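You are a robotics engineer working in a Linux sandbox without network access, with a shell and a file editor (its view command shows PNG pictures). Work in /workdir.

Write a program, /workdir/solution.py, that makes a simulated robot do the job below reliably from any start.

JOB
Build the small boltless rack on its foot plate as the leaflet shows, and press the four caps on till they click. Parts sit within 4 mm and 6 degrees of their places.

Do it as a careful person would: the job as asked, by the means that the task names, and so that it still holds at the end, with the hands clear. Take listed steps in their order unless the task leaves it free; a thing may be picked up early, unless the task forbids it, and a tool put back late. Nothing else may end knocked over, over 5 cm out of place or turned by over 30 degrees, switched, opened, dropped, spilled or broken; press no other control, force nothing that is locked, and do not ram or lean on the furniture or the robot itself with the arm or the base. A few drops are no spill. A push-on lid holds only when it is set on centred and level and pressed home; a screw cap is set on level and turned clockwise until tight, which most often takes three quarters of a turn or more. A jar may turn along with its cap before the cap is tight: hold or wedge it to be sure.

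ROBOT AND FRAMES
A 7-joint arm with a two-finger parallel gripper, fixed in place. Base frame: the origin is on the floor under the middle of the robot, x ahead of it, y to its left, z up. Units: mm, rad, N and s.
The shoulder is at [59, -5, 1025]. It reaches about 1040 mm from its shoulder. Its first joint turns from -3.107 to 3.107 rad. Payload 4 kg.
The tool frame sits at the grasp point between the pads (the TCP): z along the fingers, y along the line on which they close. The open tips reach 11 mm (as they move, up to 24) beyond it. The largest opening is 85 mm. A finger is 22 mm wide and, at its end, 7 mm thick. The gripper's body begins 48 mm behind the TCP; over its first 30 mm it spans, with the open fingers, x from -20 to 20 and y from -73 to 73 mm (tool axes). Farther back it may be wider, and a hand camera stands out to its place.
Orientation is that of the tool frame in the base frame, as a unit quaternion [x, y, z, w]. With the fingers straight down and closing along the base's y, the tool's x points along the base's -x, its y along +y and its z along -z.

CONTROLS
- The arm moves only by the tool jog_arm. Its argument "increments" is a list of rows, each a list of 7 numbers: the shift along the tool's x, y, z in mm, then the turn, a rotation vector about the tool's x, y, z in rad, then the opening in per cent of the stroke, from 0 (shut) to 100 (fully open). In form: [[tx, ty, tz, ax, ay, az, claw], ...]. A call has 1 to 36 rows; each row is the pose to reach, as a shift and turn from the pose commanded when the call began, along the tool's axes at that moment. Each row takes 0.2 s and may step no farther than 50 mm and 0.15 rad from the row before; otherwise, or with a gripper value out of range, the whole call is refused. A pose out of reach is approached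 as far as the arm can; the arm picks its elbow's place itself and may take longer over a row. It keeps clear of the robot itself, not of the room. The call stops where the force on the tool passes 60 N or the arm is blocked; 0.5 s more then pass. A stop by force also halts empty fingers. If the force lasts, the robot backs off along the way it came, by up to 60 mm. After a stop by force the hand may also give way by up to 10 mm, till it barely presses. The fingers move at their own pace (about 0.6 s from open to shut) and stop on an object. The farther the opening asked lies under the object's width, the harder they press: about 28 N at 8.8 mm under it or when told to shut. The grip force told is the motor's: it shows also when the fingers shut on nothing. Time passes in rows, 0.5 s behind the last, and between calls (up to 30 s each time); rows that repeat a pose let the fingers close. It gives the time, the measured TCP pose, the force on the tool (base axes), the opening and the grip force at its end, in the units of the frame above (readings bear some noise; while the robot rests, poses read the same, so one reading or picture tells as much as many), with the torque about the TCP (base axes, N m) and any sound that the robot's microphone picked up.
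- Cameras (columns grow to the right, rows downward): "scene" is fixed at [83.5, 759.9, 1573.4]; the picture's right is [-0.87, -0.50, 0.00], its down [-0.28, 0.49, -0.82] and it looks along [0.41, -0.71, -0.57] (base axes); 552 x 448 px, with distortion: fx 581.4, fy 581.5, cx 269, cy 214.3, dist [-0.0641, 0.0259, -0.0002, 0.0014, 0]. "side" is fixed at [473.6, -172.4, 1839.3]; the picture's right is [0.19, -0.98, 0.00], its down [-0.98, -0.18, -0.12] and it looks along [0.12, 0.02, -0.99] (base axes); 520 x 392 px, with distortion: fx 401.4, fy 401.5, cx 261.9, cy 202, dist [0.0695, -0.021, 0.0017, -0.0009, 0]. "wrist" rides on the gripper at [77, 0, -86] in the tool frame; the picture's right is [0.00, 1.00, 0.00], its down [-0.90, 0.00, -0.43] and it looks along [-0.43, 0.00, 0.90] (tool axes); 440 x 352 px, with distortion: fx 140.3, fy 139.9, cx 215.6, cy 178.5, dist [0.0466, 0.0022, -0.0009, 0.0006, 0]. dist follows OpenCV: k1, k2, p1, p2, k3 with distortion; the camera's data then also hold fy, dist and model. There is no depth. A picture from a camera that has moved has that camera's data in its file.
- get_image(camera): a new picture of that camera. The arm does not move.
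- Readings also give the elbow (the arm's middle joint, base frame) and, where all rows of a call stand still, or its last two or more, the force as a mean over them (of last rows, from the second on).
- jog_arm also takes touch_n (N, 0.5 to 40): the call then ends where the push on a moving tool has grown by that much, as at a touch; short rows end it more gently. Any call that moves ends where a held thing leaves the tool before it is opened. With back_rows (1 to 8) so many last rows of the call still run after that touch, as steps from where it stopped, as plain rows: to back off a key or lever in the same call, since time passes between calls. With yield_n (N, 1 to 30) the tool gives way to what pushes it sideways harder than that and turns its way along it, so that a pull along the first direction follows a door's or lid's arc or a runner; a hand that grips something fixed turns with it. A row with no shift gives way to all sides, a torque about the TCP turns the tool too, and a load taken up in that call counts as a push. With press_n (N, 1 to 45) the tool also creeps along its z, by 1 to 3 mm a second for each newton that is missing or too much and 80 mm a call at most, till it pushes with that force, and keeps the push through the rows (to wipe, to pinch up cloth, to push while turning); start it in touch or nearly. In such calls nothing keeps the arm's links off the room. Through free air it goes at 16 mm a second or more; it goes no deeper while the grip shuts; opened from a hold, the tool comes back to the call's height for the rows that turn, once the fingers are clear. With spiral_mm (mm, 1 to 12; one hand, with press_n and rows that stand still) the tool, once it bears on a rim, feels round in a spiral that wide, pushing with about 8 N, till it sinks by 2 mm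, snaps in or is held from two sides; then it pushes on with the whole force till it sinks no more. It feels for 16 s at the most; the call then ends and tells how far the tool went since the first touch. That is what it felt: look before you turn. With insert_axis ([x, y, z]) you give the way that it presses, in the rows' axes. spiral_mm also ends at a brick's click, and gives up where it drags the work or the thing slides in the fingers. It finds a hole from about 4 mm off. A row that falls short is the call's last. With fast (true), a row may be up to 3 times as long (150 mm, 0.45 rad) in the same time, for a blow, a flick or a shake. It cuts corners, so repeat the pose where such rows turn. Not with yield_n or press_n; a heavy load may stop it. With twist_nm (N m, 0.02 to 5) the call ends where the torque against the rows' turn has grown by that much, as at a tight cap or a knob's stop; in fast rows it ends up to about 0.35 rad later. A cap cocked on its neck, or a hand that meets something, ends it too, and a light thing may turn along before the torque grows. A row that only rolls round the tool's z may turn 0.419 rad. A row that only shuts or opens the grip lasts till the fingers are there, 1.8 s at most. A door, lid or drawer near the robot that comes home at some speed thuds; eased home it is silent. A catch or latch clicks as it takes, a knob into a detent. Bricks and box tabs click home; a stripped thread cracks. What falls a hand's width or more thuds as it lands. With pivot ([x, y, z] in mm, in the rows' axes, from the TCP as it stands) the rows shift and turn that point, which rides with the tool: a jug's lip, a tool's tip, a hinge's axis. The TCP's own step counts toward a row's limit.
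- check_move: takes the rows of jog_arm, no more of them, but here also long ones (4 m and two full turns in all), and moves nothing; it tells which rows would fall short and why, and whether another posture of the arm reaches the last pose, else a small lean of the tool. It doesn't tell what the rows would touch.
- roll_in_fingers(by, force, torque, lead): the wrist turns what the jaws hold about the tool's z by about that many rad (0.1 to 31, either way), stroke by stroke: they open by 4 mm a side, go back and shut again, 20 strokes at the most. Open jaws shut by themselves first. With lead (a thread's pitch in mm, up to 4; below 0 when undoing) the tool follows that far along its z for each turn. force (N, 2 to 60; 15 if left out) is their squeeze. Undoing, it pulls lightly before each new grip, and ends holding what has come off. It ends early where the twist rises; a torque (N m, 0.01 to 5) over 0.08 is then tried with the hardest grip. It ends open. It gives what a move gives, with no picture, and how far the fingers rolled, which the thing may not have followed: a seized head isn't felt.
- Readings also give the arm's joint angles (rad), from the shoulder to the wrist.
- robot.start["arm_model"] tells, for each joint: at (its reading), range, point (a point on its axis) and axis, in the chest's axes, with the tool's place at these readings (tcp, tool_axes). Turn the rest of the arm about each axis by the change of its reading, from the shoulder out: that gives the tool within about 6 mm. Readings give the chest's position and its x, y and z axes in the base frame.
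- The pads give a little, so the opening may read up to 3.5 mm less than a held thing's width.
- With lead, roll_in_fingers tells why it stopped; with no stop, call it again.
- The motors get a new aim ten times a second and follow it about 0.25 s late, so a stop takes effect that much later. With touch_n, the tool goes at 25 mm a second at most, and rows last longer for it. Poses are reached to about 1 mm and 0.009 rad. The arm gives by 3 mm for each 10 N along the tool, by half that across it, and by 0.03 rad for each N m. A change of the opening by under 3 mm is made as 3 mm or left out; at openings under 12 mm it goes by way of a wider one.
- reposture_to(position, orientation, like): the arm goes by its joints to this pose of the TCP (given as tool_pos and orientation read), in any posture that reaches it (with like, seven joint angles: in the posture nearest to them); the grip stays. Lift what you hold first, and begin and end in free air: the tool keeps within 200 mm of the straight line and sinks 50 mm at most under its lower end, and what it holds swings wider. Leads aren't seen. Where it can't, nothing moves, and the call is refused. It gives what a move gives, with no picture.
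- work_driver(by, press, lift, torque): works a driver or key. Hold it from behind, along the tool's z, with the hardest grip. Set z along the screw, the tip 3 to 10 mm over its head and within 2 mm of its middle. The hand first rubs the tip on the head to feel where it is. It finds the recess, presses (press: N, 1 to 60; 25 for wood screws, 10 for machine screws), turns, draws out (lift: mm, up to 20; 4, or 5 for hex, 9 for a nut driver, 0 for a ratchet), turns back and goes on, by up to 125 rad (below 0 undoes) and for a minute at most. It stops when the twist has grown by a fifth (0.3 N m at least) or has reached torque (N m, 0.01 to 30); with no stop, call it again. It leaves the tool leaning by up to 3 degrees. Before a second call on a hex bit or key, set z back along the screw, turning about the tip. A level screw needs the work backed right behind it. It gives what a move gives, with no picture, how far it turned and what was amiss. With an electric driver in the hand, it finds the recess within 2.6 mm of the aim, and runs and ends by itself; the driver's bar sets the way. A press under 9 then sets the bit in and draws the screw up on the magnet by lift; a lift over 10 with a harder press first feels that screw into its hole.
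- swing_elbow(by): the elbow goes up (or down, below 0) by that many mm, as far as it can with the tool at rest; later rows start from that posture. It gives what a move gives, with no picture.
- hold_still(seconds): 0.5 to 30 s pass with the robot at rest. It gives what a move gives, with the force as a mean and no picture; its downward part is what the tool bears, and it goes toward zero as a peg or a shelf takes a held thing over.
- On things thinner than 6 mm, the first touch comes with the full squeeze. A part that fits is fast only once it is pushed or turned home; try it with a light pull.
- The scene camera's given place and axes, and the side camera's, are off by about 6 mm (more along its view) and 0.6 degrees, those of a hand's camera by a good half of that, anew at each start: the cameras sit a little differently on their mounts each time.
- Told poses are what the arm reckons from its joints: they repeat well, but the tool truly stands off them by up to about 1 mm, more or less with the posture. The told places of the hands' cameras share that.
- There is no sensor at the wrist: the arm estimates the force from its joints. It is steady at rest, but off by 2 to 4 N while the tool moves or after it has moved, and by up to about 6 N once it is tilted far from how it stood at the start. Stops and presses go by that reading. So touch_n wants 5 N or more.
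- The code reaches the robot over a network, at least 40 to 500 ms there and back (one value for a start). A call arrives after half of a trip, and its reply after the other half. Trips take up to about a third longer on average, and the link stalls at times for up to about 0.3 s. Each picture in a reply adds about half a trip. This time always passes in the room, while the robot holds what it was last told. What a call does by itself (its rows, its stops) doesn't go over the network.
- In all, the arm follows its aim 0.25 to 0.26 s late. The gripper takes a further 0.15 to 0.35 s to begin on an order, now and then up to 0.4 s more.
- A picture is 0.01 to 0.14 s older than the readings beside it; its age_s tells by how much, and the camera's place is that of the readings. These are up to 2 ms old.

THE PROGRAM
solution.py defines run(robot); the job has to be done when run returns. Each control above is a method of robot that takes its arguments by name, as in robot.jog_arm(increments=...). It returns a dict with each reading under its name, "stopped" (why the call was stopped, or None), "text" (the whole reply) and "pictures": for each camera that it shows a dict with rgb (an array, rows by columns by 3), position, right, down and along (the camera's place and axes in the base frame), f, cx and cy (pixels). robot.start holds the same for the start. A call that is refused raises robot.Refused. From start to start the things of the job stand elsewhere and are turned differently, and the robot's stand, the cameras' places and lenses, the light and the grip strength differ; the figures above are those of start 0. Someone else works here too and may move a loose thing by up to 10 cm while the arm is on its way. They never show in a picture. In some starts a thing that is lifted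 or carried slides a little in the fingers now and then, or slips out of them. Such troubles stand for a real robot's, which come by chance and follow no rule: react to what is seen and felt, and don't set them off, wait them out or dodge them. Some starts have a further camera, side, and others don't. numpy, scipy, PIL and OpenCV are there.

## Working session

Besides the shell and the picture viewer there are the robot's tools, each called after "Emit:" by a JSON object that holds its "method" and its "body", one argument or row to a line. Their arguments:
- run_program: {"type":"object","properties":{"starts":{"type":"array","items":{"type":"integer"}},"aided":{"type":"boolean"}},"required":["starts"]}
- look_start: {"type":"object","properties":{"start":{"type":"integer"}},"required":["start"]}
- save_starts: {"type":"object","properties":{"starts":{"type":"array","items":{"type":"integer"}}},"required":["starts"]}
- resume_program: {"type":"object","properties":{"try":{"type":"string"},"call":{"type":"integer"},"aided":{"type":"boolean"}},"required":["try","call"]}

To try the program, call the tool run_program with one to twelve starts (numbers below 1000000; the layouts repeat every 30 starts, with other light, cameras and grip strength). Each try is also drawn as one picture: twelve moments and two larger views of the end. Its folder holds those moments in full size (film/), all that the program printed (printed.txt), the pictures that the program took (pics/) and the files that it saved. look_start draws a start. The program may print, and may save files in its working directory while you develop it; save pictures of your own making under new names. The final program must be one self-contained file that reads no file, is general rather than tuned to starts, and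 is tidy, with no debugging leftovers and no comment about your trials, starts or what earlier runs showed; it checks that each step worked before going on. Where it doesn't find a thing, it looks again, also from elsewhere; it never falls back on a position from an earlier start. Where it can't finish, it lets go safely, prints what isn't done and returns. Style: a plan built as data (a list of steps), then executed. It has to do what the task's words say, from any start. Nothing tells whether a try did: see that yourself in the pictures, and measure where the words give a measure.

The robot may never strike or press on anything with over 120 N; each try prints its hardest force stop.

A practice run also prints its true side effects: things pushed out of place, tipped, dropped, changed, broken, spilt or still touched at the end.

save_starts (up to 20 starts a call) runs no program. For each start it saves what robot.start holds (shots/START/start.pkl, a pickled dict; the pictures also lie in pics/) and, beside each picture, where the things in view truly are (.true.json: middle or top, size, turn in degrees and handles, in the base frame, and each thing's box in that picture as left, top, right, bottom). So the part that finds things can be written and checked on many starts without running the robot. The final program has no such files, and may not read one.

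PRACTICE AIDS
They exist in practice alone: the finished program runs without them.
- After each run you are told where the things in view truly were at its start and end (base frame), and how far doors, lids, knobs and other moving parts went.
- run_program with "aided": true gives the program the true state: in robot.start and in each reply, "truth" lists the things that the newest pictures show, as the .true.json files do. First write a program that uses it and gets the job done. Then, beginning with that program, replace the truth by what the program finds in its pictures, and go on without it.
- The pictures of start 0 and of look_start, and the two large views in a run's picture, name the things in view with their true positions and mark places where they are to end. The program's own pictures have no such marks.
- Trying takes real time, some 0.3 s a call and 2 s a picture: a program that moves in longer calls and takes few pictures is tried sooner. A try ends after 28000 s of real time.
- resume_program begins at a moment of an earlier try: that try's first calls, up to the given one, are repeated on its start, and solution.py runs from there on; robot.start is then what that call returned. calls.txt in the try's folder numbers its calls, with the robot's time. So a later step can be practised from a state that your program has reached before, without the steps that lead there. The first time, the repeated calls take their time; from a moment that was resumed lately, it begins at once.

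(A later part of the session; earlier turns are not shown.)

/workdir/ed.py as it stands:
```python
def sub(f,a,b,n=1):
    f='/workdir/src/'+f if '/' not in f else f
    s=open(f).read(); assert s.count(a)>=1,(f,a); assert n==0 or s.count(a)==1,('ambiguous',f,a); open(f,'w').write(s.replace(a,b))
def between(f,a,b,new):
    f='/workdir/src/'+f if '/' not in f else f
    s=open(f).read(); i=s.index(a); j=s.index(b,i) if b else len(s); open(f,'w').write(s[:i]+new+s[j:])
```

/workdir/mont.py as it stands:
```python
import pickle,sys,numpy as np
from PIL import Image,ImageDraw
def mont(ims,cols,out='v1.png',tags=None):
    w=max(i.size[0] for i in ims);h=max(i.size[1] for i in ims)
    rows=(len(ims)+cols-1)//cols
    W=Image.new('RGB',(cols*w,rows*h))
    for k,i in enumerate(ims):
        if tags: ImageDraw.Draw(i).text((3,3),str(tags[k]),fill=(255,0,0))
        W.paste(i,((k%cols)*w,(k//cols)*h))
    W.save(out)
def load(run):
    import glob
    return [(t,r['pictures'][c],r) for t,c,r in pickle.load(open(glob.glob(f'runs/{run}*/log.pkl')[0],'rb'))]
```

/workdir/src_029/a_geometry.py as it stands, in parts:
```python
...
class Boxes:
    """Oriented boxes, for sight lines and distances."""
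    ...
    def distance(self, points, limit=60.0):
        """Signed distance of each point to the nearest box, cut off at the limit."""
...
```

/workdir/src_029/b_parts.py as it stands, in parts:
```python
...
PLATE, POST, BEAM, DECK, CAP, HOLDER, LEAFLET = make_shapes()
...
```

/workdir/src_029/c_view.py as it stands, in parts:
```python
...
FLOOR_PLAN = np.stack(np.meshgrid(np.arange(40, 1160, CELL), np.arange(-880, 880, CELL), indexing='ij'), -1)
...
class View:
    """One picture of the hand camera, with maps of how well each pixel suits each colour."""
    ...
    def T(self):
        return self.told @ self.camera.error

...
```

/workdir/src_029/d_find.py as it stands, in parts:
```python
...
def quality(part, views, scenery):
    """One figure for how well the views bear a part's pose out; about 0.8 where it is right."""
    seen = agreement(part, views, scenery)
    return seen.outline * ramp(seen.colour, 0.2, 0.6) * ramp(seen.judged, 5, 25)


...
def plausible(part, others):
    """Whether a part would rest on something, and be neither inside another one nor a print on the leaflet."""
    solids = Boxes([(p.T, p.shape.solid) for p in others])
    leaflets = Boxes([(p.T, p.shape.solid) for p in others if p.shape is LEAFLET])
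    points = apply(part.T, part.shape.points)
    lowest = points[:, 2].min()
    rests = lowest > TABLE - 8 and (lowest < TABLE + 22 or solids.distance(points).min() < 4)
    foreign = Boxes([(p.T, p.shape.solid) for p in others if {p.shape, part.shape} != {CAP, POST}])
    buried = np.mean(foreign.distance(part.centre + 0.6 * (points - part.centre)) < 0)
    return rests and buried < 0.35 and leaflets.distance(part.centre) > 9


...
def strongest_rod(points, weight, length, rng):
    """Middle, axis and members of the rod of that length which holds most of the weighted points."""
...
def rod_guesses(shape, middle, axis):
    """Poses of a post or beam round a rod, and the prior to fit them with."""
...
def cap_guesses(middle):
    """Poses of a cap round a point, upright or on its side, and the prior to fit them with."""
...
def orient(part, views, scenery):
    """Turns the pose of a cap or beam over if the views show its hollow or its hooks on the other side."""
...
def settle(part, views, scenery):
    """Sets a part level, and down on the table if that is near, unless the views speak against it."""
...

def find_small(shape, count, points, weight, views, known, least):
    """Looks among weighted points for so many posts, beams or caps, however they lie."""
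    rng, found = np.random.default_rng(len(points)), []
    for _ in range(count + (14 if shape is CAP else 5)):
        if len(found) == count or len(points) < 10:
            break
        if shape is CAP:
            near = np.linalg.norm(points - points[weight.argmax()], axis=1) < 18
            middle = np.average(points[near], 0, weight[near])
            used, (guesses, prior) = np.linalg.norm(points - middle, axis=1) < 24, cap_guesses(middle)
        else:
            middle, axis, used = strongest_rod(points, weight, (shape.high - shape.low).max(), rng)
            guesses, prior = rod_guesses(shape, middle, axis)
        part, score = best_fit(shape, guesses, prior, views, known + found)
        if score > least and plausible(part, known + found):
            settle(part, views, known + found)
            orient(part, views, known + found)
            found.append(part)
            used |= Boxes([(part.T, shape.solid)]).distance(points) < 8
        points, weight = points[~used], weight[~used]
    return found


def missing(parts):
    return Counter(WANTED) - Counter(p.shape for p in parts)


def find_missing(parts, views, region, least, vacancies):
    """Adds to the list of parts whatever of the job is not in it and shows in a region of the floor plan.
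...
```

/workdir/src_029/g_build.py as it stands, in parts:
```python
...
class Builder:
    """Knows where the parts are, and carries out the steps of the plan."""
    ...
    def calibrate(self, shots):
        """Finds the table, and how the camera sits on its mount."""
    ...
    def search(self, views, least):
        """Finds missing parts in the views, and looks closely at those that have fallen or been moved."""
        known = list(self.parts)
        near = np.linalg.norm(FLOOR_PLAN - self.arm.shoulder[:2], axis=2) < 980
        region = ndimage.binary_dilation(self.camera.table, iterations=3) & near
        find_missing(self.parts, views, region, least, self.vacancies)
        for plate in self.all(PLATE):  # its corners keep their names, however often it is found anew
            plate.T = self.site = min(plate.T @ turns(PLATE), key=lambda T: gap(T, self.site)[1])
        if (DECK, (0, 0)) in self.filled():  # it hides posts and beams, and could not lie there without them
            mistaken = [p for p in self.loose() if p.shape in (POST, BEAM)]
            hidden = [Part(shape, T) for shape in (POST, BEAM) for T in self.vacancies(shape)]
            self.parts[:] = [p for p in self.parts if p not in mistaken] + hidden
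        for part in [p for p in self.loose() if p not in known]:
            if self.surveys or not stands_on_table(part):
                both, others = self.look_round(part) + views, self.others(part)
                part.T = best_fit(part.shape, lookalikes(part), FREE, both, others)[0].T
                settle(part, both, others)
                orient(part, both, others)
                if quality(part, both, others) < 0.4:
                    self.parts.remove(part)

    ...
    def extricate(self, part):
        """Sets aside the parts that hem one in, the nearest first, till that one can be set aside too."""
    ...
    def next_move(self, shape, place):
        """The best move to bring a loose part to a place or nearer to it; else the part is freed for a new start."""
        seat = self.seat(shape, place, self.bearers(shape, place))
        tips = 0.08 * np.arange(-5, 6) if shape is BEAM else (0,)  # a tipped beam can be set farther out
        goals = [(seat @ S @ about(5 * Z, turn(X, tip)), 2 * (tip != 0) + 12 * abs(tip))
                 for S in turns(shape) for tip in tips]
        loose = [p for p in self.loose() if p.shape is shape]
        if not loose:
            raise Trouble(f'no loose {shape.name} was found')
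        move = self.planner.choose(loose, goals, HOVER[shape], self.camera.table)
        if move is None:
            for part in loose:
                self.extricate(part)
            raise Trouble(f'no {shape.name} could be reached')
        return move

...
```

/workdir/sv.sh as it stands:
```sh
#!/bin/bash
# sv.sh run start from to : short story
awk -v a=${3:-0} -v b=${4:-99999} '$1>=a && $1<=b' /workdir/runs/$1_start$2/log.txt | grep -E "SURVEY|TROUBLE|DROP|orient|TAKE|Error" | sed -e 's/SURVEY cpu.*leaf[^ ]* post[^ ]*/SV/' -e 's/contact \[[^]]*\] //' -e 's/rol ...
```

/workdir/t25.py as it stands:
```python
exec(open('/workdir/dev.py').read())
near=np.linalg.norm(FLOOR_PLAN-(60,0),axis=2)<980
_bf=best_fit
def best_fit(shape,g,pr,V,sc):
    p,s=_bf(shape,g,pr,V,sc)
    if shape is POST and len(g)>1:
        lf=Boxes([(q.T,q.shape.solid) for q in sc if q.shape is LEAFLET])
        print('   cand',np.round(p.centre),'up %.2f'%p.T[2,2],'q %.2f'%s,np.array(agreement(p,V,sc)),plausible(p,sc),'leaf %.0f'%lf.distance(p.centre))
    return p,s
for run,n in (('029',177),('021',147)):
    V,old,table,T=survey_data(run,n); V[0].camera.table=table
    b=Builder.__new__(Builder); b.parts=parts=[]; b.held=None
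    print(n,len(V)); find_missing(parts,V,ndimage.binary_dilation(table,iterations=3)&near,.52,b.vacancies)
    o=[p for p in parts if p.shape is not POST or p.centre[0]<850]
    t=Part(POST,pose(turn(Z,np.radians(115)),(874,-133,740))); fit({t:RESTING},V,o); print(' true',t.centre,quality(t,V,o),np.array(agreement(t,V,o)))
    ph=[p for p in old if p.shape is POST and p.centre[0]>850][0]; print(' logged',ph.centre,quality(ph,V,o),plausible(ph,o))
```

```bash
cd /workdir; sed -n 286,308p src/g_build.py; cat src/b_parts.py; OMP_NUM_THREADS=1 python t25.py
```

```text
        self.see_rack(views, [part] + bearers)
        tilts = [(0, 0, 0)] + [sign * 0.06 * axis for sign in (-1, 1) for axis in (X, Y)]
        guesses = [part.T] + [raised(part.T @ pose(turn(tilt)), 6) for tilt in tilts]
        free, score = best_fit(shape, guesses, stiffness(np.eye(4), 3, 0.03), views, self.others(part))
        if score > quality(part, views, self.others(part)) + 0.1 and misplacement(free, part.T) > 5.5:
            part.T = free.T
        if score < 0.35 or self.at(shape, place) is not part:
            raise Trouble(f'the {shape.name} does not sit at its place')

    # ---- moving

    def route(self, T):
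        load = apply(self.in_hand, self.held.shape.points) if self.held else None
        return self.planner.route(self.arm.tool, T, self.arm.opening, self.planner.room(self.held), load)

    def travel(self, T):
        """Takes the hand, and what it holds, along a free path to a pose."""
        corners = self.route(T)
        if corners is None:
            raise Trouble('there is no free path')
        path = []
        for p, q in zip(corners, corners[1:]):
            size = max(np.linalg.norm((q - p)[:3] * (max(p[1], q[1]), 1, 1)) / 42,
# ---------------------------------------------------------------- the parts

TABLE = 740.0
# Colours of pixels. A spot is dark even against what is round it; all that the hand does not cover suits ANY.
GREEN, WHITE, GREY, DARK, BLUE, WOOD, SPOT, ANY = range(8)
SOCKET_X, SOCKET_Y, SOCKET_FLOOR, SOCKET_TOP = 120.0, 60.0, 12.0, 42.0
POST_LENGTH, POCKET_TOP, CAP_DEPTH, SHEET_LEVEL = 160.0, 114.0, 12.5, 9.5


def box(x, y, z):
    """A box from three ranges; a single number r stands for -r to r."""
    return np.array([r if np.ndim(r) else (-r, r) for r in (x, y, z)], float).T


def mirrored(b, axis):
    other = b[::-1].copy()
    other[:, axis] *= -1
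    return [b, np.sort(other, axis=0)]


def sleeve(x, y, inner, outer, z):
    """The four walls of an upright square tube."""
    walls = mirrored(box((inner, outer), outer, z), 0) + mirrored(box(inner, (inner, outer), z), 1)
    return [wall + (x, y, 0) for wall in walls]


def skin(boxes, step):
    """Points on the faces of boxes, their edges included."""
    points = []
    for low, high in boxes:
        grid = np.stack(np.meshgrid(*[spaced(a, b, step) for a, b in zip(low, high)]), -1).reshape(-1, 3)
        points.append(grid[(np.isclose(grid, low) | np.isclose(grid, high)).any(1)])
    return np.concatenate(points)


class Shape:
    """A rigid thing made of coloured boxes, with sample points on its edges and faces."""

    def __init__(self, name, coloured, solid, step, marks=np.zeros((0, 13))):
        self.name, self.colour, self.marks = name, coloured[0][0], marks
        self.boxes = np.array([b for colour, boxes in coloured for b in boxes])
        self.solid = np.array(solid)
        self.low, self.high = self.solid[:, 0].min(0), self.solid[:, 1].max(0)
        self.middle = (self.low + self.high) / 2
        self.corners = skin(self.solid, 1e3)
        self.points = skin(self.solid, 8)
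        colours = [colour for colour, boxes in coloured for b in boxes]
        body = Boxes([(np.eye(4), self.boxes)])
        edges, faces = [], []
        for b, colour in zip(self.boxes, colours):
            pitch = step * (3 if (b[1] - b[0]).max() > 250 else 1)
            for i, j, k in ((0, 1, 2), (1, 2, 0), (2, 0, 1)):
                ei, ej, ek = np.eye(3)[[i, j, k]]
                for sj, sk in itertools.product((0, 1), repeat=2):
                    edges += [np.r_[s * ei + b[sj, j] * ej + b[sk, k] * ek, ei,
                                    (2 * sj - 1) * ej, (2 * sk - 1) * ek, colour] for s in centred(*b[:, i], pitch)]
                for sk in (0, 1):
                    faces += [np.r_[s * ei + r * ej + b[sk, k] * ek, (2 * sk - 1) * ek, colour]
                              for s in centred(*b[:, i], 2 * pitch) for r in centred(*b[:, j], 2 * pitch)]
        edges, faces = np.array(edges), np.array(faces)
        p, n1, n2 = edges[:, :3], edges[:, 6:9], edges[:, 9:12]
        convex = np.all([body.distance(p + 0.2 * d) > 0 for d in (n1 + n2, n1 - n2, n2 - n1)], 0)
        self.edges = edges[convex]
        self.faces = faces[body.distance(faces[:, :3] + 0.2 * faces[:, 3:6]) > 0]


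def post_marks():
    """Edge samples of the dark slots on two faces of a post, each a knife's edge that shows from the front."""
    rows = []
    for side, x, z in itertools.product((-1, 1), (-3.7, 3.7), 17.4 + 22.5 * np.arange(6)):
        middle, normal = np.array([x, 10.15 * side, z]), side * Y
        for out, along, half, stops in ((X, Z, 1.6, (-2.5, 2.5)), (Z, X, 5.0, (-0.4, 0.4))):
            rows += [np.r_[middle + sign * half * out + s * along, along, normal, 0.01 * sign * out - normal, DARK]
                     for sign in (-1, 1) for s in stops]
    return np.array(rows)


def make_shapes():
    sockets = [(i * SOCKET_X, j * SOCKET_Y) for i in (-1, 1) for j in (-1, 1)]
    slab, rise = box(145, 85, (0, SOCKET_FLOOR)), (SOCKET_FLOOR, SOCKET_TOP)
    walls = [wall for x, y in sockets for wall in sleeve(x, y, 11.1, 14.5, rise)]
    plate = Shape('foot plate', [(GREY, [slab]), (WHITE, walls)],
                  [slab] + [box(14.5, 14.5, rise) + (x, y, 0) for x, y in sockets], 4)

    shaft, pocket = box(10, 10, (0, POST_LENGTH)), (POCKET_TOP - 14, POCKET_TOP)
    loop = [box((16, 18), 10, pocket)] + mirrored(box((10, 16), (8, 10), pocket), 1)
    post = Shape('post', [(WHITE, [shaft] + [b for wall in loop for b in mirrored(wall, 0)])],
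                 [shaft, box(18, 10, pocket)], 3, post_marks())

    bar = [box(101, 6, (0, 24))] + mirrored(box((101, 109), 6, (14.4, 24)), 0) + \
        mirrored(box((105.8, 109), 6, (2, 14.4)), 0)
    beam = Shape('beam', [(BLUE, bar)], [box(109, 6, (0, 24))], 3)

    sheet = [box(108.5, 70.5, (8, 11))] + mirrored(box(95, (66.5, 69.5), (0, 8)), 1)
    ribs = [box(1.5, 50, (11, 36)) + (x, 0, 0) for x in (-85.3, 0, 85.3)]
    deck = Shape('deck', [(WHITE, sheet + ribs)], sheet + ribs, 5)

    cap = Shape('cap', [(DARK, sleeve(0, 0, 11, 13.5, (0, CAP_DEPTH)) + [box(13.5, 13.5, (CAP_DEPTH, 17))])],
                [box(13.5, 13.5, (0, 17))], 2.5)

    stand = [box(65, 60, (0, 16))]
    stand += [box(17.6, 17.6, (16, 40)) + (i * 40, j * 35, 0) for i in (-1, 1) for j in (-1, 1)]
    holder = Shape('post holder', [(WOOD, stand)], stand, 5)
    leaflet = Shape('leaflet', [(WHITE, [box(210, (0, 1), (0, 300))])], [box(212, (-3, 150), (-4, 302))], 5)
    return plate, post, beam, deck, cap, holder, leaflet


PLATE, POST, BEAM, DECK, CAP, HOLDER, LEAFLET = make_shapes()
LEAFLET_LEAN = 0.524
WANTED = {PLATE: 1, LEAFLET: 1, HOLDER: 1, DECK: 1, BEAM: 2, POST: 4, CAP: 4}


class Part:
    """A thing of the job and what is known of where it is."""

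    def __init__(self, shape, T):
        self.shape, self.T = shape, T

    @property
    def centre(self):
        return apply(self.T, self.shape.middle)


# ---------------------------------------------------------------- the hand


def tip_reach(opening):
    """How far the finger tips stand beyond the tool point."""
    return math.sqrt(57.5 ** 2 - (opening / 2 - 5.7) ** 2) - 33


def finger_boxes(opening):
    w, tip = opening / 2, tip_reach(opening)
    finger = [box(11, (w, w + 7.5), (tip - 38, tip)),
              box(8, (w + 5, w + 15), (tip - 45, tip - 19)),
              box(14, (w + 5, w + 32), (tip - 66, tip - 38))]
    return [b for piece in finger for b in mirrored(piece, 1)]


def body_boxes(opening):
    return [box(20, max(62, opening / 2 + 31), (-100, -46)), box(42, 44, (-170, -66)),
            box((-60, -36), 21, (-128, -78))]


CAMERA_BOXES = [box((62, 104), 15, (-135, -80)), box((40, 96), 48, (-170, -135))]


177 15
   cand [773. 229. 820.] up 1.00 q 0.84 [  0.84   0.86 732.91   0.09] True leaf 60
   cand [566. 108. 820.] up 1.00 q 0.77 [  0.77   0.83 709.23   0.12] True leaf 60
   cand [655.  38. 820.] up 1.00 q 0.79 [  0.79   0.84 854.11   0.12] True leaf 60
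   cand [514. -68. 927.] up 0.03 q 0.24 [  0.24   0.68 476.59   0.12] False leaf 60
   cand [ 933. -111.  759.] up -0.07 q 0.64 [  0.64   0.95 184.96   0.01] False leaf 0
   cand [ 834. -526.  744.] up -0.00 q 0.71 [  0.71   0.95 158.34   0.05] False leaf 60
   cand [ 874. -133.  825.] up 1.00 q 0.79 [  0.79   0.93 299.9    0.04] True leaf 60
 true [ 873.73 -133.22  820.01] 0.7919060540306189 [  0.79   0.91 317.81   0.07]
 logged [ 935.36 -113.61  757.64] 0.5118159980311 False
147 15
   cand [773. 229. 820.] up 1.00 q 0.82 [  0.82   0.87 666.29   0.08] True leaf 60
   cand [655.  38. 820.] up 1.00 q 0.81 [  0.81   0.85 794.12   0.11] True leaf 60
   cand [566. 108. 820.] up 1.00 q 0.78 [  0.78   0.86 619.48   0.09] True leaf 60
   cand [516. -54. 930.] up -0.04 q 0.23 [  0.23   0.63 420.24   0.18] False leaf 60
   cand [940. -68. 761.] up 0.05 q 0.66 [  0.66   0.94 113.13   0.01] False leaf -0
   cand [ 846. -521.  741.] up 0.00 q 0.73 [  0.73   0.91 106.94   0.09] False leaf 60
   cand [ 874. -133.  820.] up 1.00 q 0.82 [  0.82   0.93 309.83   0.05] True leaf 60
 true [ 873.64 -132.68  819.99] 0.822187179014042 [  0.82   0.93 308.28   0.05]
 logged [ 873.81 -132.66  819.92] 0.8226883661548827 True
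```

```bash
cd /workdir; cat src/c_view.py
```

```text
# ---------------------------------------------------------------- pictures

# How much a rise, and a fall, of brightness, greenness and blueness speak for the outline of a part of each colour.
RISES = np.array([(0, 4, 0), (1, 0, 0), (0, 0, 0), (0, 0, 1.2), (0, 0, 1.2), (0, 0, 0)])
FALLS = np.array([(0, 0, 0), (0.6, 4, 0), (1, 4, 0), (1.5, 0, 0), (0.7, 0, 0), (0, 0, 1.2)])
BLUR_BIAS = 0.15  # pixels by which blur draws an outline inward
CELL = 4.0
FLOOR_PLAN = np.stack(np.meshgrid(np.arange(40, 1160, CELL), np.arange(-880, 880, CELL), indexing='ij'), -1)

Agreement = namedtuple('Agreement', 'outline colour judged bare')


def ramp(value, zero, one):
    """Goes evenly from 0 to 1 between two values, and stays there beyond them."""
    return np.clip((value - zero) / (one - zero), 0, 1)


def sample(image, uv):
    """Bilinear samples of an image at an array of pixel positions."""
    flat = uv.reshape(-1, 2).astype(np.float32)
    count = len(flat)
    grid = np.concatenate([flat, np.zeros((-count % 512 or 512, 2), np.float32)]).reshape(-1, 512, 2)
    values = cv2.remap(image, grid, None, cv2.INTER_LINEAR, borderMode=cv2.BORDER_REPLICATE)
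    return values.reshape(grid.size // 2, -1)[:count].reshape(uv.shape[:-1] + image.shape[2:])


class Camera:
    """The hand camera's mounting error, the tint in which it sees the table, and the table's mask on the floor plan."""

    def __init__(self, pictures):
        self.error, self.table = np.eye(4), np.ones(FLOOR_PLAN.shape[:2], bool)
        logs = np.concatenate([np.log(cv2.blur(p['rgb'], (5, 5))[::3, ::3].reshape(-1, 3) + 4.0) for p in pictures])
        tints = logs - logs.mean(1, keepdims=True)
        tints = tints[(logs.mean(1) > 4.2) & (np.abs(tints[:, 2] - tints[:, 0]) < 0.35)]
        self.tint = np.median(tints[tints[:, 1] > np.percentile(tints[:, 1], 96) - 0.025], 0)


class View:
    """One picture of the hand camera, with maps of how well each pixel suits each colour."""

    def __init__(self, camera, picture, tool, opening):
        self.camera, self.tool, self.opening = camera, tool, opening
        self.hand = Boxes([(tool, np.array(finger_boxes(opening) + body_boxes(opening)) + [[-0.7], [0.7]])])
        u, _, v = np.linalg.svd(np.array([picture['right'], picture['down'], picture['along']], float).T)
        self.told = pose(u @ v, picture['position'])
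        self.focal = np.array([picture['f'], picture.get('fy', picture['f'])])
        self.middle = np.array([picture['cx'], picture['cy']])
        self.lens = np.array(picture.get('dist', np.zeros(5)), float)
        rgb = picture['rgb'].astype(np.float32)
        self.size = np.array(rgb.shape[1::-1])
        mix = np.array([[1 / 3, -0.5, -1], [1 / 3, 1, 0], [1 / 3, -0.5, 1]], np.float32)
        balanced = (rgb + 4) / np.exp(camera.tint).astype(np.float32)
        light, green, blue = np.moveaxis(np.log(cv2.GaussianBlur(balanced, (0, 0), 0.7)) @ mix, 2, 0)
        table = (np.abs(green) < 0.04) & (np.abs(blue) < 0.08) & (light > 4)
        level = np.median(light[table]) if table.sum() > 300 else 5.0
        light = light - level
        self.features = balanced @ mix / np.float32(np.exp(level))
        plain = ramp(np.abs(blue), 0.32, 0.2)
        neutral = plain * ramp(green, -0.05, -0.09)
        dark = plain * np.maximum(ramp(light, -0.65, -0.9), neutral * ramp(light, -0.3, -0.6))
        around = cv2.medianBlur((255 * ramp(light, -3, 1)).astype(np.uint8), 31) * (4 / 255) - 3
        suits = [
            plain * ramp(green, -0.09, -0.05) * ramp(light, -0.95, -0.65),
            neutral * ramp(light, -0.55, -0.2) * ramp(blue, -0.17, -0.11),
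            neutral * ramp(light, -1.2, -0.9) * ramp(light, 0.2, 0.0),
            dark,
            ramp(blue, 0.2, 0.36),
            ramp(blue, -0.3, -0.45),
            dark * ramp(light - around, -0.15, -0.35),
            self.unhidden()]
        self.suits = np.stack([np.rint(255 * suit).astype(np.uint8) for suit in suits], 2)

    def colours(self, uv):
        """How well the picture suits each colour at an array of pixel positions, from 0 to 1."""
        return sample(self.suits, uv) / np.float32(255)

    def unhidden(self):
        """Mask of the pixels that the hand does not cover."""
        pixels = np.stack(np.meshgrid(*[np.arange(1.5, n, 4) for n in self.size]), -1)
        flat = cv2.undistortPoints((pixels.reshape(-1, 1, 2) - self.middle) / self.focal, np.eye(3), self.lens)[:, 0]
        covered = self.hand.hide(self.eye, apply(self.T, 400 * np.c_[flat, np.ones(len(flat))]))
        covered = cv2.dilate(covered.reshape(pixels.shape[:2]).astype(np.uint8), np.ones((3, 3)))
        return 1 - cv2.resize(covered, tuple(self.size), interpolation=cv2.INTER_NEAREST)

    @property
    def T(self):
        return self.told @ self.camera.error

    @property
    def eye(self):
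        return self.T[:3, 3]

    def project(self, points):
        """Pixel positions of points, and which of them fall into the picture."""
        local = apply(inv(self.T), points)
        depth = np.maximum(local[..., 2], 1e-3)
        x, y = local[..., 0] / depth, local[..., 1] / depth
        r2 = x * x + y * y
        ahead = (depth > 10) & (r2 < ((self.size / self.focal) ** 2).sum() / 3)
        r2 = np.minimum(r2, 9)
        k1, k2, p1, p2, k3 = self.lens
        radial = 1 + r2 * (k1 + r2 * (k2 + r2 * k3))
        uv = np.stack([x * radial + 2 * p1 * x * y + p2 * (r2 + 2 * x * x),
                       y * radial + 2 * p2 * x * y + p1 * (r2 + 2 * y * y)], -1) * self.focal + self.middle
        return uv, ahead & (uv > 3).all(-1) & (uv < self.size - 4).all(-1)

    def sees(self, points, blockers):
        """Which points are in the picture and hidden neither by the hand nor by the blockers."""
        seen = self.project(points)[1]
        for boxes in (self.hand, blockers):
            seen[seen] = ~boxes.hide(self.eye, points[seen])
        return seen

    def against_table(self, points, screens):
        """Which points have the table as their backdrop, and not the floor or one of the screens."""
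        rays = points - self.eye
        ends = self.eye + rays * (TABLE - self.eye[2]) / np.minimum(rays[:, 2:], -1)
        cells = ((ends[:, :2] - FLOOR_PLAN[0, 0]) / CELL).round().astype(int)
        cells = np.clip(cells, 0, np.array(self.camera.table.shape) - 1)
        return self.camera.table[tuple(cells.T)] & ~screens.hide(self.eye, ends)


def visible_edges(view, shape, T, blockers):
    """The edge samples of a shape that show in a view.

    Returns the points and directions in the shape's frame, a direction along the brighter
    or only visible face, the colours, and which samples lie on the outline.
    """
    eye = apply(inv(T), view.eye)
    rays = eye - shape.marks[:, :3]
    squares = (rays ** 2).sum(1)
    e = np.r_[shape.edges, shape.marks[(squares < 280 ** 2) & ((rays * shape.marks[:, 6:9]).sum(1) > squares / 1000)]]
    sight = unit(eye - e[:, :3])
    n1, n2 = e[:, 6:9], e[:, 9:12]
    f1, f2 = (sight * n1).sum(1), (sight * n2).sum(1)
    outline = f1 * f2 < 0
    brighter = (n1 - n2) @ T[2, :3]
    crease = (np.minimum(f1, f2) > 0.25) & (np.abs(brighter) > 0.6)
    keep = outline | crease
    keep[keep] = view.sees(apply(T, (e[:, :3] + 0.25 * (n1 + n2))[keep]), blockers)
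    first = np.where(outline, f1 > 0, brighter > 0)[:, None]
    inward = np.where(outline[:, None], -(n1 + n2), np.where(first, -n2, -n1))
    return e[keep, :3], e[keep, 3:6], inward[keep], e[keep, 12].astype(int), outline[keep]


def pad_edges(opening):
    """Edge samples of the finger pads in the tool frame, in the form of visible_edges."""
    w, tip = opening / 2, tip_reach(opening)
    rows = []
    for s in (-1, 1):
        rows += [((11, s * (w + y), tip - 37.7), Y, Z, False) for y in (2, 3, 4, 5, 6)]
        rows += [((11, s * (w + 1.3), tip - z), Z, s * Y, False) for z in range(8, 35, 3)]
        rows += [((-11, s * (w + 0.3), tip - z), Z, X, True) for z in range(6, 30, 3)]
        rows += [((x, s * (w + 0.3), tip), X, -Z, True) for x in range(-6, 7, 3)]
    points, along, inward, outline = (np.array(column) for column in zip(*rows))
    return points, along, inward, np.full(len(rows), DARK), outline


def match_edges(view, T, edges, reach):
    """Looks across each edge sample for its edge in the picture, some `reach` pixels each way.

    Returns the points, their outward pixel normals, the offsets found and their weights.
    """
    points, along, inward, colours, outline = edges
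    P = apply(T, points)
    uv = view.project(P)[0]
    tangent = view.project(apply(T, points + along))[0] - uv
    density = np.minimum(1, 1.5 * np.linalg.norm(tangent, axis=1))
    tangent = unit(tangent)
    normal = tangent[:, ::-1] * (1, -1)
    normal *= -np.sign(((view.project(apply(T, points + inward))[0] - uv) * normal).sum(1))[:, None]
    half = math.ceil(4 * reach) + 5
    offsets = np.arange(-half, half + 1) / 2
    line = uv[:, None] + offsets[:, None] * normal[:, None]
    profile = sum(sample(view.features, line + s * tangent[:, None]) for s in (-0.8, 0.8)) / 2
    change = profile[:, :-2] - profile[:, 2:]
    rises, falls = np.where(outline[:, None], RISES[colours], (1, 0, 0)), outline[:, None] * FALLS[colours]
    strength = np.linalg.norm(np.maximum(change * rises[:, None], -change * falls[:, None]), axis=2)
    suits = view.colours(line)
    suits[..., WHITE] = np.maximum(suits[..., WHITE], 0.8 * suits[..., GREY])  # white in the shade
    suits = suits[np.arange(len(uv)), :, colours]
    inside = np.maximum(suits[:, :-8], suits[:, 2:-6])
    before, middle, after = strength[:, 2:-4], strength[:, 3:-3], strength[:, 4:-2]
    score = (middle >= before) * (middle > after) * ramp(middle, 0.03, 0.15) * (0.1 + 0.9 * inside)
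    beyond = np.minimum(suits[:, 7:-1], suits[:, 8:])
    score *= 1 - 0.5 * beyond * outline[:, None]
    best = (score * (1 + middle) * np.exp(-0.5 * (offsets[4:-4] / reach) ** 2)).argmax(1)
    a, b, c, weight = (v[np.arange(len(uv)), best] for v in (before, middle, after, score))
    found = offsets[4:-4][best] + 0.25 * np.clip((a - c) / np.minimum(a - 2 * b + c, -1e-6), -1, 1)
    return P, normal, found + BLUR_BIAS * outline, weight, density


def stiffness(T, move, twist, pivot=(0, 0, 0)):
    """Information matrix of a pose that is known to `move` mm and `twist` rad about a pivot, in the axes of T."""
    R = T[:3, :3].T
    lever = np.cross(np.eye(3), np.asarray(pivot, float)).T
    rows = np.block([[R, R @ lever], [np.zeros((3, 3)), R]]) / np.r_[move * np.ones(3), twist * np.ones(3)][:, None]
    return rows.T @ rows


RESTING = stiffness(np.eye(4), (30, 30, 0.15), (0.002, 0.002, 1))
UPRIGHT = stiffness(np.eye(4), (30, 30, 10), (0.01, 0.01, 1))
FREE = stiffness(np.eye(4), 20, 0.3)


def edge_terms(view, T, centre, edges, reach):
    """Offsets of edge samples, their weights, and their slopes for moves of the thing and of the camera."""
    P, normal, found, weight, density = match_edges(view, T, edges, reach)
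    local = apply(inv(view.T), P)
    slope = normal * view.focal / local[:, 2:]
    slope = np.c_[slope, -(slope * local[:, :2]).sum(1) / local[:, 2]]
    pull = slope @ view.T[:3, :3].T
    return found, weight * density, np.c_[pull, np.cross(P - centre, pull)], -np.c_[slope, np.cross(local, slope)]


def fit(priors, views, scenery, reaches=(3, 2, 1.5, 1, 0.7), calibrate=False):
    """Moves parts, and if asked the camera on its mount, till their edges meet those in the views.

    priors maps each part to the information matrix that ties it to its present pose;
    scenery lists the other things that may hide them.
    """
    if not views:
        return
    parts, camera = list(priors), views[0].camera
    ties = [priors[p] for p in parts] + [stiffness(np.eye(4), 3, 0.006)]
    moved, mount = np.zeros((len(ties), 6)), 6 * len(parts) + np.arange(6)
    moved[-1] = calibrate * np.r_[camera.error[:3, 3], rotvec(camera.error[:3, :3])]
    for stage, reach in enumerate(reaches):
        if stage % 2 == 0:
            blockers = Boxes([(p.T, p.shape.boxes) for p in dict.fromkeys(parts + list(scenery))])
            shown = [(i, view, visible_edges(view, part.shape, part.T, blockers))
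                     for i, part in enumerate(parts) for view in views]
        terms = []
        for i, view, edges in shown:
            if len(edges[0]) >= 6:
                found, weight, by_part, by_camera = edge_terms(view, parts[i].T, parts[i].centre, edges, reach)
                terms.append((found, weight, np.c_[by_part, calibrate * by_camera], np.r_[6 * i + np.arange(6), mount]))
        for view in views if calibrate else ():
            found, weight, _, by_camera = edge_terms(view, view.tool, 0, pad_edges(view.opening), reach + 1)
            terms.append((found, 8 * weight, by_camera, mount))
        step = np.zeros(moved.size)
        for _ in range(4):
            H, g = np.zeros((moved.size,) * 2), np.zeros(moved.size)
            for k, tie in enumerate(ties):
                H[6 * k:6 * k + 6, 6 * k:6 * k + 6] = tie
                g[6 * k:6 * k + 6] = -tie @ moved[k]
            for found, weight, J, columns in terms:
                w = weight / (1 + ((found - J @ step[columns]) / (0.6 * reach)) ** 2) ** 2 / reach ** 2
                H[np.ix_(columns, columns)] += J.T @ (J * w[:, None])
                g[columns] += J.T @ (found * w)
            step = np.linalg.solve(H, g)
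        step = step.reshape(-1, 6)
        moved += step
        for part, d in zip(parts, step):
            part.T = shift(d[:3]) @ about(part.centre, turn(d[3:])) @ part.T
        camera.error = camera.error @ pose(turn(step[-1, 3:]), step[-1, :3])


def agreement(part, views, scenery):
    """How well a part's pose explains the views.

    Returns the share of its outline found in place, the share of its faces that show in their
    colour, how many outline samples could be judged, and the share of its faces that show bare table.
    """
    blockers = Boxes([(p.T, p.shape.boxes) for p in dict.fromkeys([part] + list(scenery))])
    screens = Boxes([(p.T, p.shape.boxes) for p in scenery if p.shape is LEAFLET and p is not part])
    faces = part.shape.faces
    P, N = apply(part.T, faces[:, :3] + 0.3 * faces[:, 3:6]), faces[:, 3:6] @ part.T[:3, :3].T
    met = judged = coloured = bare = area = 0.0
    for view in views:
        edges = visible_edges(view, part.shape, part.T, blockers)
        if len(edges[0]) >= 6:
            points, _, found, weight, density = match_edges(view, part.T, edges, 1.0)
            counted = density * edges[4]
            if part.shape is POST:  # it hardly shows against the floor or the leaflet
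                counted *= 0.2 + 0.8 * view.against_table(points, screens)
            met += (counted * ramp(weight, 0.05, 0.4) * ramp(np.abs(found), 1.4, 0.6)).sum()
            judged += counted.sum()
        facing = (unit(view.eye - P) * N).sum(1)
        seen = facing > 0.1
        seen[seen] = view.sees(P[seen], blockers)
        size = (facing * np.minimum(1, 1.5 * view.focal[0] / np.linalg.norm(view.eye - P, axis=1)) ** 2)[seen]
        suits = view.colours(view.project(P[seen])[0])
        coloured += size @ suits[np.arange(len(size)), faces[seen, 6].astype(int)]
        bare += size @ suits[:, GREEN]
        area += size.sum()
    return Agreement(met / max(judged, 1e-6), coloured / max(area, 1e-6), judged, bare / max(area, 1))
```

```bash
cd /workdir; cat > t26.py <<'EOF'
exec(open('/workdir/dev.py').read())
near=np.linalg.norm(FLOOR_PLAN-(60,0),axis=2)<980
_bf=best_fit
VERB='-v' in sys.argv
def best_fit(shape,g,pr,V,sc):
    p,s=_bf(shape,g,pr,V,sc)
    if VERB and shape in (POST,BEAM,CAP) and len(g)>1:
        lf=Boxes([(q.T,q.shape.solid) for q in sc if q.shape is LEAFLET])
        print('   cand',shape.name,np.round(p.centre),'up %.2f'%p.T[2,2],'q %.2f'%s,plausible(p,sc),'leaf %.0f'%lf.distance(p.centre))
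    return p,s
for a in sys.argv[1:]:
    if a=='-v': continue
    run,n=a.split(':'); n=int(n); t=time.time()
    S=[pickle.load(open(f'runs/{run}_start{n}/s{k:03d}.pkl','rb')) for k in range(0,40) if os.path.exists(f'runs/{run}_start{n}/s{k:03d}.pkl')]
    shots=[s['shot'] for s in S if s['error'] is None]
    b=Builder.__new__(Builder); b.parts=parts=[]; b.held=None; b.camera=None
    b.calibrate(shots); V=[View(b.camera,*s) for s in shots]
    find_missing(parts,V,ndimage.binary_dilation(b.camera.table,iterations=3)&near,.52,b.vacancies)
    print(a,'%.0fs'%(time.time()-t),'missing',{k.name:v for k,v in missing(parts).items()},[(p.shape.name,np.round(p.centre).astype(int).tolist()) for p in parts if p.shape in (POST,BEAM,CAP) and (p.T[2,2]<0.999)],'minq',[round(float(min([quality(p,V,parts) for p in parts if p.shape is s],default=-1)),2) for s in (POST,BEAM,CAP)],flush=True)
EOF
OMP_NUM_THREADS=1 python t26.py -v 029:177; ./sv.sh 029 177 0 9999 200 | head -20
```

```text
   cand beam [ 589. -481.  750.] up 1.00 q 0.82 True leaf 60
   cand beam [ 553. -203.  753.] up 1.00 q 0.88 True leaf 60
   cand post [773. 229. 821.] up 1.00 q 0.85 True leaf 60
   cand post [566. 108. 821.] up 1.00 q 0.76 True leaf 60
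   cand post [655.  38. 820.] up 1.00 q 0.78 True leaf 60
   cand post [936. -71. 765.] up -0.07 q 0.58 False leaf 6
   cand post [516. -63. 930.] up -0.00 q 0.20 False leaf 60
   cand post [ 825. -530.  743.] up -0.01 q 0.71 False leaf 60
   cand post [ 774. -332.  935.] up -0.09 q 0.06 False leaf 60
   cand post [ 874. -133.  824.] up 1.00 q 0.82 True leaf 60
   cand cap [562. -20. 748.] up 1.00 q 0.95 True leaf 60
   cand cap [635. 121. 749.] up 1.00 q 0.92 True leaf 60
   cand cap [701.  27. 749.] up 1.00 q 0.96 True leaf 60
   cand cap [596. 196. 749.] up 1.00 q 0.95 True leaf 60
029:177 27s missing {} [] minq [0.75, 0.88, 0.92]
 131.3 SV deck[795,-479,758] beam[589,-479,752] beam[553,-203,752] post[773,229,820] post[566,108,820] post[655,38,820] post[935,-114,758]t89 cap[562,-20,749] cap[635,121,749] cap[701,27,749] cap[596,
 131.3 TAKE [566,108,820.] close 0 lean 22/22 final
 211.8 TAKE [655, 38,820.] close 0 lean 11/11 final
 248.6 TAKE [773,229,820.] close 1 lean 23/22 final
 292.4 TROUBLE no post could be reached
 385.2 SV deck[795,-479,758] beam[588,-479,752] beam[553,-203,752] post[691,-299,832] post[810,-284,832] post[782,-46,832] post[936,-112,758]t89 cap[562,-20,749] cap[635,121,749] cap[701,27,749] cap[5
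 385.2 TROUBLE no post could be reached
 493.3 SV deck[795,-479,758] beam[588,-479,752] beam[553,-203,752] post[691,-299,832] post[810,-284,832] post[781,-46,832] post[935,-115,758]t89 cap[561,-20,749] cap[635,121,749] cap[701,27,749] cap[5
 493.3 TROUBLE no post could be reached
 599.1 SV deck[795,-479,758] beam[588,-479,752] beam[553,-203,752] post[691,-299,832] post[810,-284,832] post[781,-46,832] post[935,-115,758]t89 cap[561,-20,749] cap[635,121,749] cap[701,27,749] cap[5
 599.1 TROUBLE no post could be reached
 705.0 SV deck[795,-479,758] beam[588,-479,752] beam[553,-203,752] post[691,-299,832] post[810,-284,832] post[782,-46,832] post[936,-113,758]t89 cap[561,-20,749] cap[635,121,749] cap[701,27,749] cap[5
 705.0 TROUBLE no post could be reached
 809.6 SV deck[795,-479,758] beam[588,-479,752] beam[553,-203,753] post[691,-299,832] post[810,-284,832] post[782,-46,832] post[935,-118,758]t89 cap[561,-20,749] cap[635,121,749] cap[701,27,749] cap[5
 809.6 TROUBLE no post could be reached
```

```bash
cd /workdir; cat > /tmp/e.py <<'EOF'
exec(open('/workdir/ed.py').read())
sub('d_find.py',"return rests and buried < 0.35 and leaflets.distance(part.centre) > 9","return rests and buried < 0.35 and leaflets.distance(part.centre) > (20 if part.shape is POST else 9)")
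between('d_find.py','def find_small(','def missing(','''def find_small(shape, count, points, weight, views, known, least):
    """Looks among weighted points for so many posts, beams or caps, however they lie, and keeps the clearest."""
    rng, scores = np.random.default_rng(len(points)), {}
    for _ in range(count + (14 if shape is CAP else 10)):
        if sum(score > 0.7 for score in scores.values()) == count or len(points) < 10:
            break
        if shape is CAP:
            near = np.linalg.norm(points - points[weight.argmax()], axis=1) < 18
            middle = np.average(points[near], 0, weight[near])
            used, (guesses, prior) = np.linalg.norm(points - middle, axis=1) < 24, cap_guesses(middle)
        else:
            middle, axis, used = strongest_rod(points, weight, (shape.high - shape.low).max(), rng)
            guesses, prior = rod_guesses(shape, middle, axis)
        scenery = known + list(scores)
        part, score = best_fit(shape, guesses, prior, views, scenery)
        if score > least and plausible(part, scenery):
            settle(part, views, scenery)
            orient(part, views, scenery)
            scores[part] = score
            used |= Boxes([(part.T, shape.solid)]).distance(points) < 8
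        points, weight = points[~used], weight[~used]
    return sorted(scores, key=scores.get, reverse=True)[:count]


''')
sub('g_build.py',"if quality(part, both, others) < 0.4:","if quality(part, both, others) < 0.4 or not plausible(part, others):")
sub('g_build.py',"""            for part in loose:
                self.extricate(part)
            raise""","""            for part in loose:
                self.doubtful = part
                self.extricate(part)
            raise""")
EOF
python /tmp/e.py; export OMP_NUM_THREADS=1; (python t26.py 029:177 021:147 029:175 029:176 029:178 029:179 029:180 029:181 029:182 029:183 > /tmp/a.txt 2>&1 &) ; python t17.py 024:35 018:29 018:6 018:15 018:21 018:25 018:4 018:22 018:28; sleep 45; cat /tmp/a.txt
```

```text
024:35 10s fitted 6 [] minq [0.8, 0.89, 0.92]
018:29 23s fitted 0 [] minq [0.81, 0.9, 0.96]
018:6 26s fitted 0 [] minq [0.81, 0.83, 0.96]
018:15 27s fitted 0 [] minq [0.84, 0.85, 0.94]
018:21 42s fitted 0 [] minq [0.68, 0.86, 0.89]
018:25 29s fitted 0 [] minq [0.76, 0.79, 0.89]
018:4 29s fitted 0 ['deck[754, -554, 758] d[-0.5, 2.7, -0.0] y0.5 t0/0'] minq [0.75, 0.91, 0.95]
018:22 34s fitted 0 [] minq [0.69, 0.85, 0.72]
018:28 36s fitted 0 [] minq [0.7, 0.82, 0.89]
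029:177 23s missing {} [] minq [0.75, 0.88, 0.92]
021:147 29s missing {} [] minq [0.78, 0.89, 0.9]
029:175 34s missing {} [('post', [586, -39, 760])] minq [0.8, 0.83, 0.89]
029:176 38s missing {} [] minq [0.79, 0.87, 0.9]
029:178 31s missing {} [] minq [0.72, 0.85, 0.93]
029:179 41s missing {} [] minq [0.74, 0.88, 0.95]
029:180 29s missing {} [] minq [0.8, 0.87, 0.89]
029:181 32s missing {} [('beam', [402, -444, 753])] minq [0.77, 0.84, 0.95]
029:182 33s missing {} [('post', [438, 192, 756])] minq [0.85, 0.87, 0.95]
```

```bash
cd /workdir; for n in 175 181 182; do ./sv.sh 029 $n 0 9999 330 | head -1; done; cat /tmp/a.txt | tail -1; ./sv.sh 029 178 0 9999 200 | grep -B3 -A4 "would not"
```

```text
 147.6 SV deck[724,-530,758] beam[537,-482,752] beam[452,-505,752] post[711,223,820] post[538,37,820] post[551,126,820] post[586,-39,759]t83 cap[414,103,749] cap[476,312,749] cap[502,-29,749] cap[467,74,749]
 128.9 SV deck[690,-536,758] beam[514,-654,752] beam[402,-443,752] post[730,128,820] post[509,201,820] post[716,-144,820] post[452,-93,820] cap[530,109,748] cap[556,52,748] cap[646,-82,748] cap[519,-1,748]
 132.6 SV deck[680,-476,758] beam[514,-436,752] beam[462,-470,752] post[499,119,820] post[584,152,820] post[775,180,820] post[437,192,756]t85 cap[473,300,749] cap[802,273,749] cap[579,214,749] cap[766,119,748]
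029:182 33s missing {} [('post', [438, 192, 756])] minq [0.85, 0.87, 0.95]
 630.1 TAKE [635,280,748.] close 1 lean 0/0 final
 663.9 TAKE [452, 57,748.] close 1 lean 11/11 final
 715.0 TAKE [566,637,748.] close 0 lean 34/34 roll 0.40 final
 846.2 TROUBLE the cap would not go in
1030.2 orient cap [195,523,748.] up 1.0 0.0/-2.6
1062.9 orient cap [195,524,748.] up 1.0 0.0/-12.1
1062.9 SV deck[528,168,886] beam[483,128,864] post[403,219,832] post[494,298,832] post[562,38,832] cap[562,38,908] cap[494,298,908] cap[652,117,908] post[652,117,832] beam[573,208,863] cap[195,524,748
1062.9 TAKE [195,524,748.] close 1 lean 0/0 final
```

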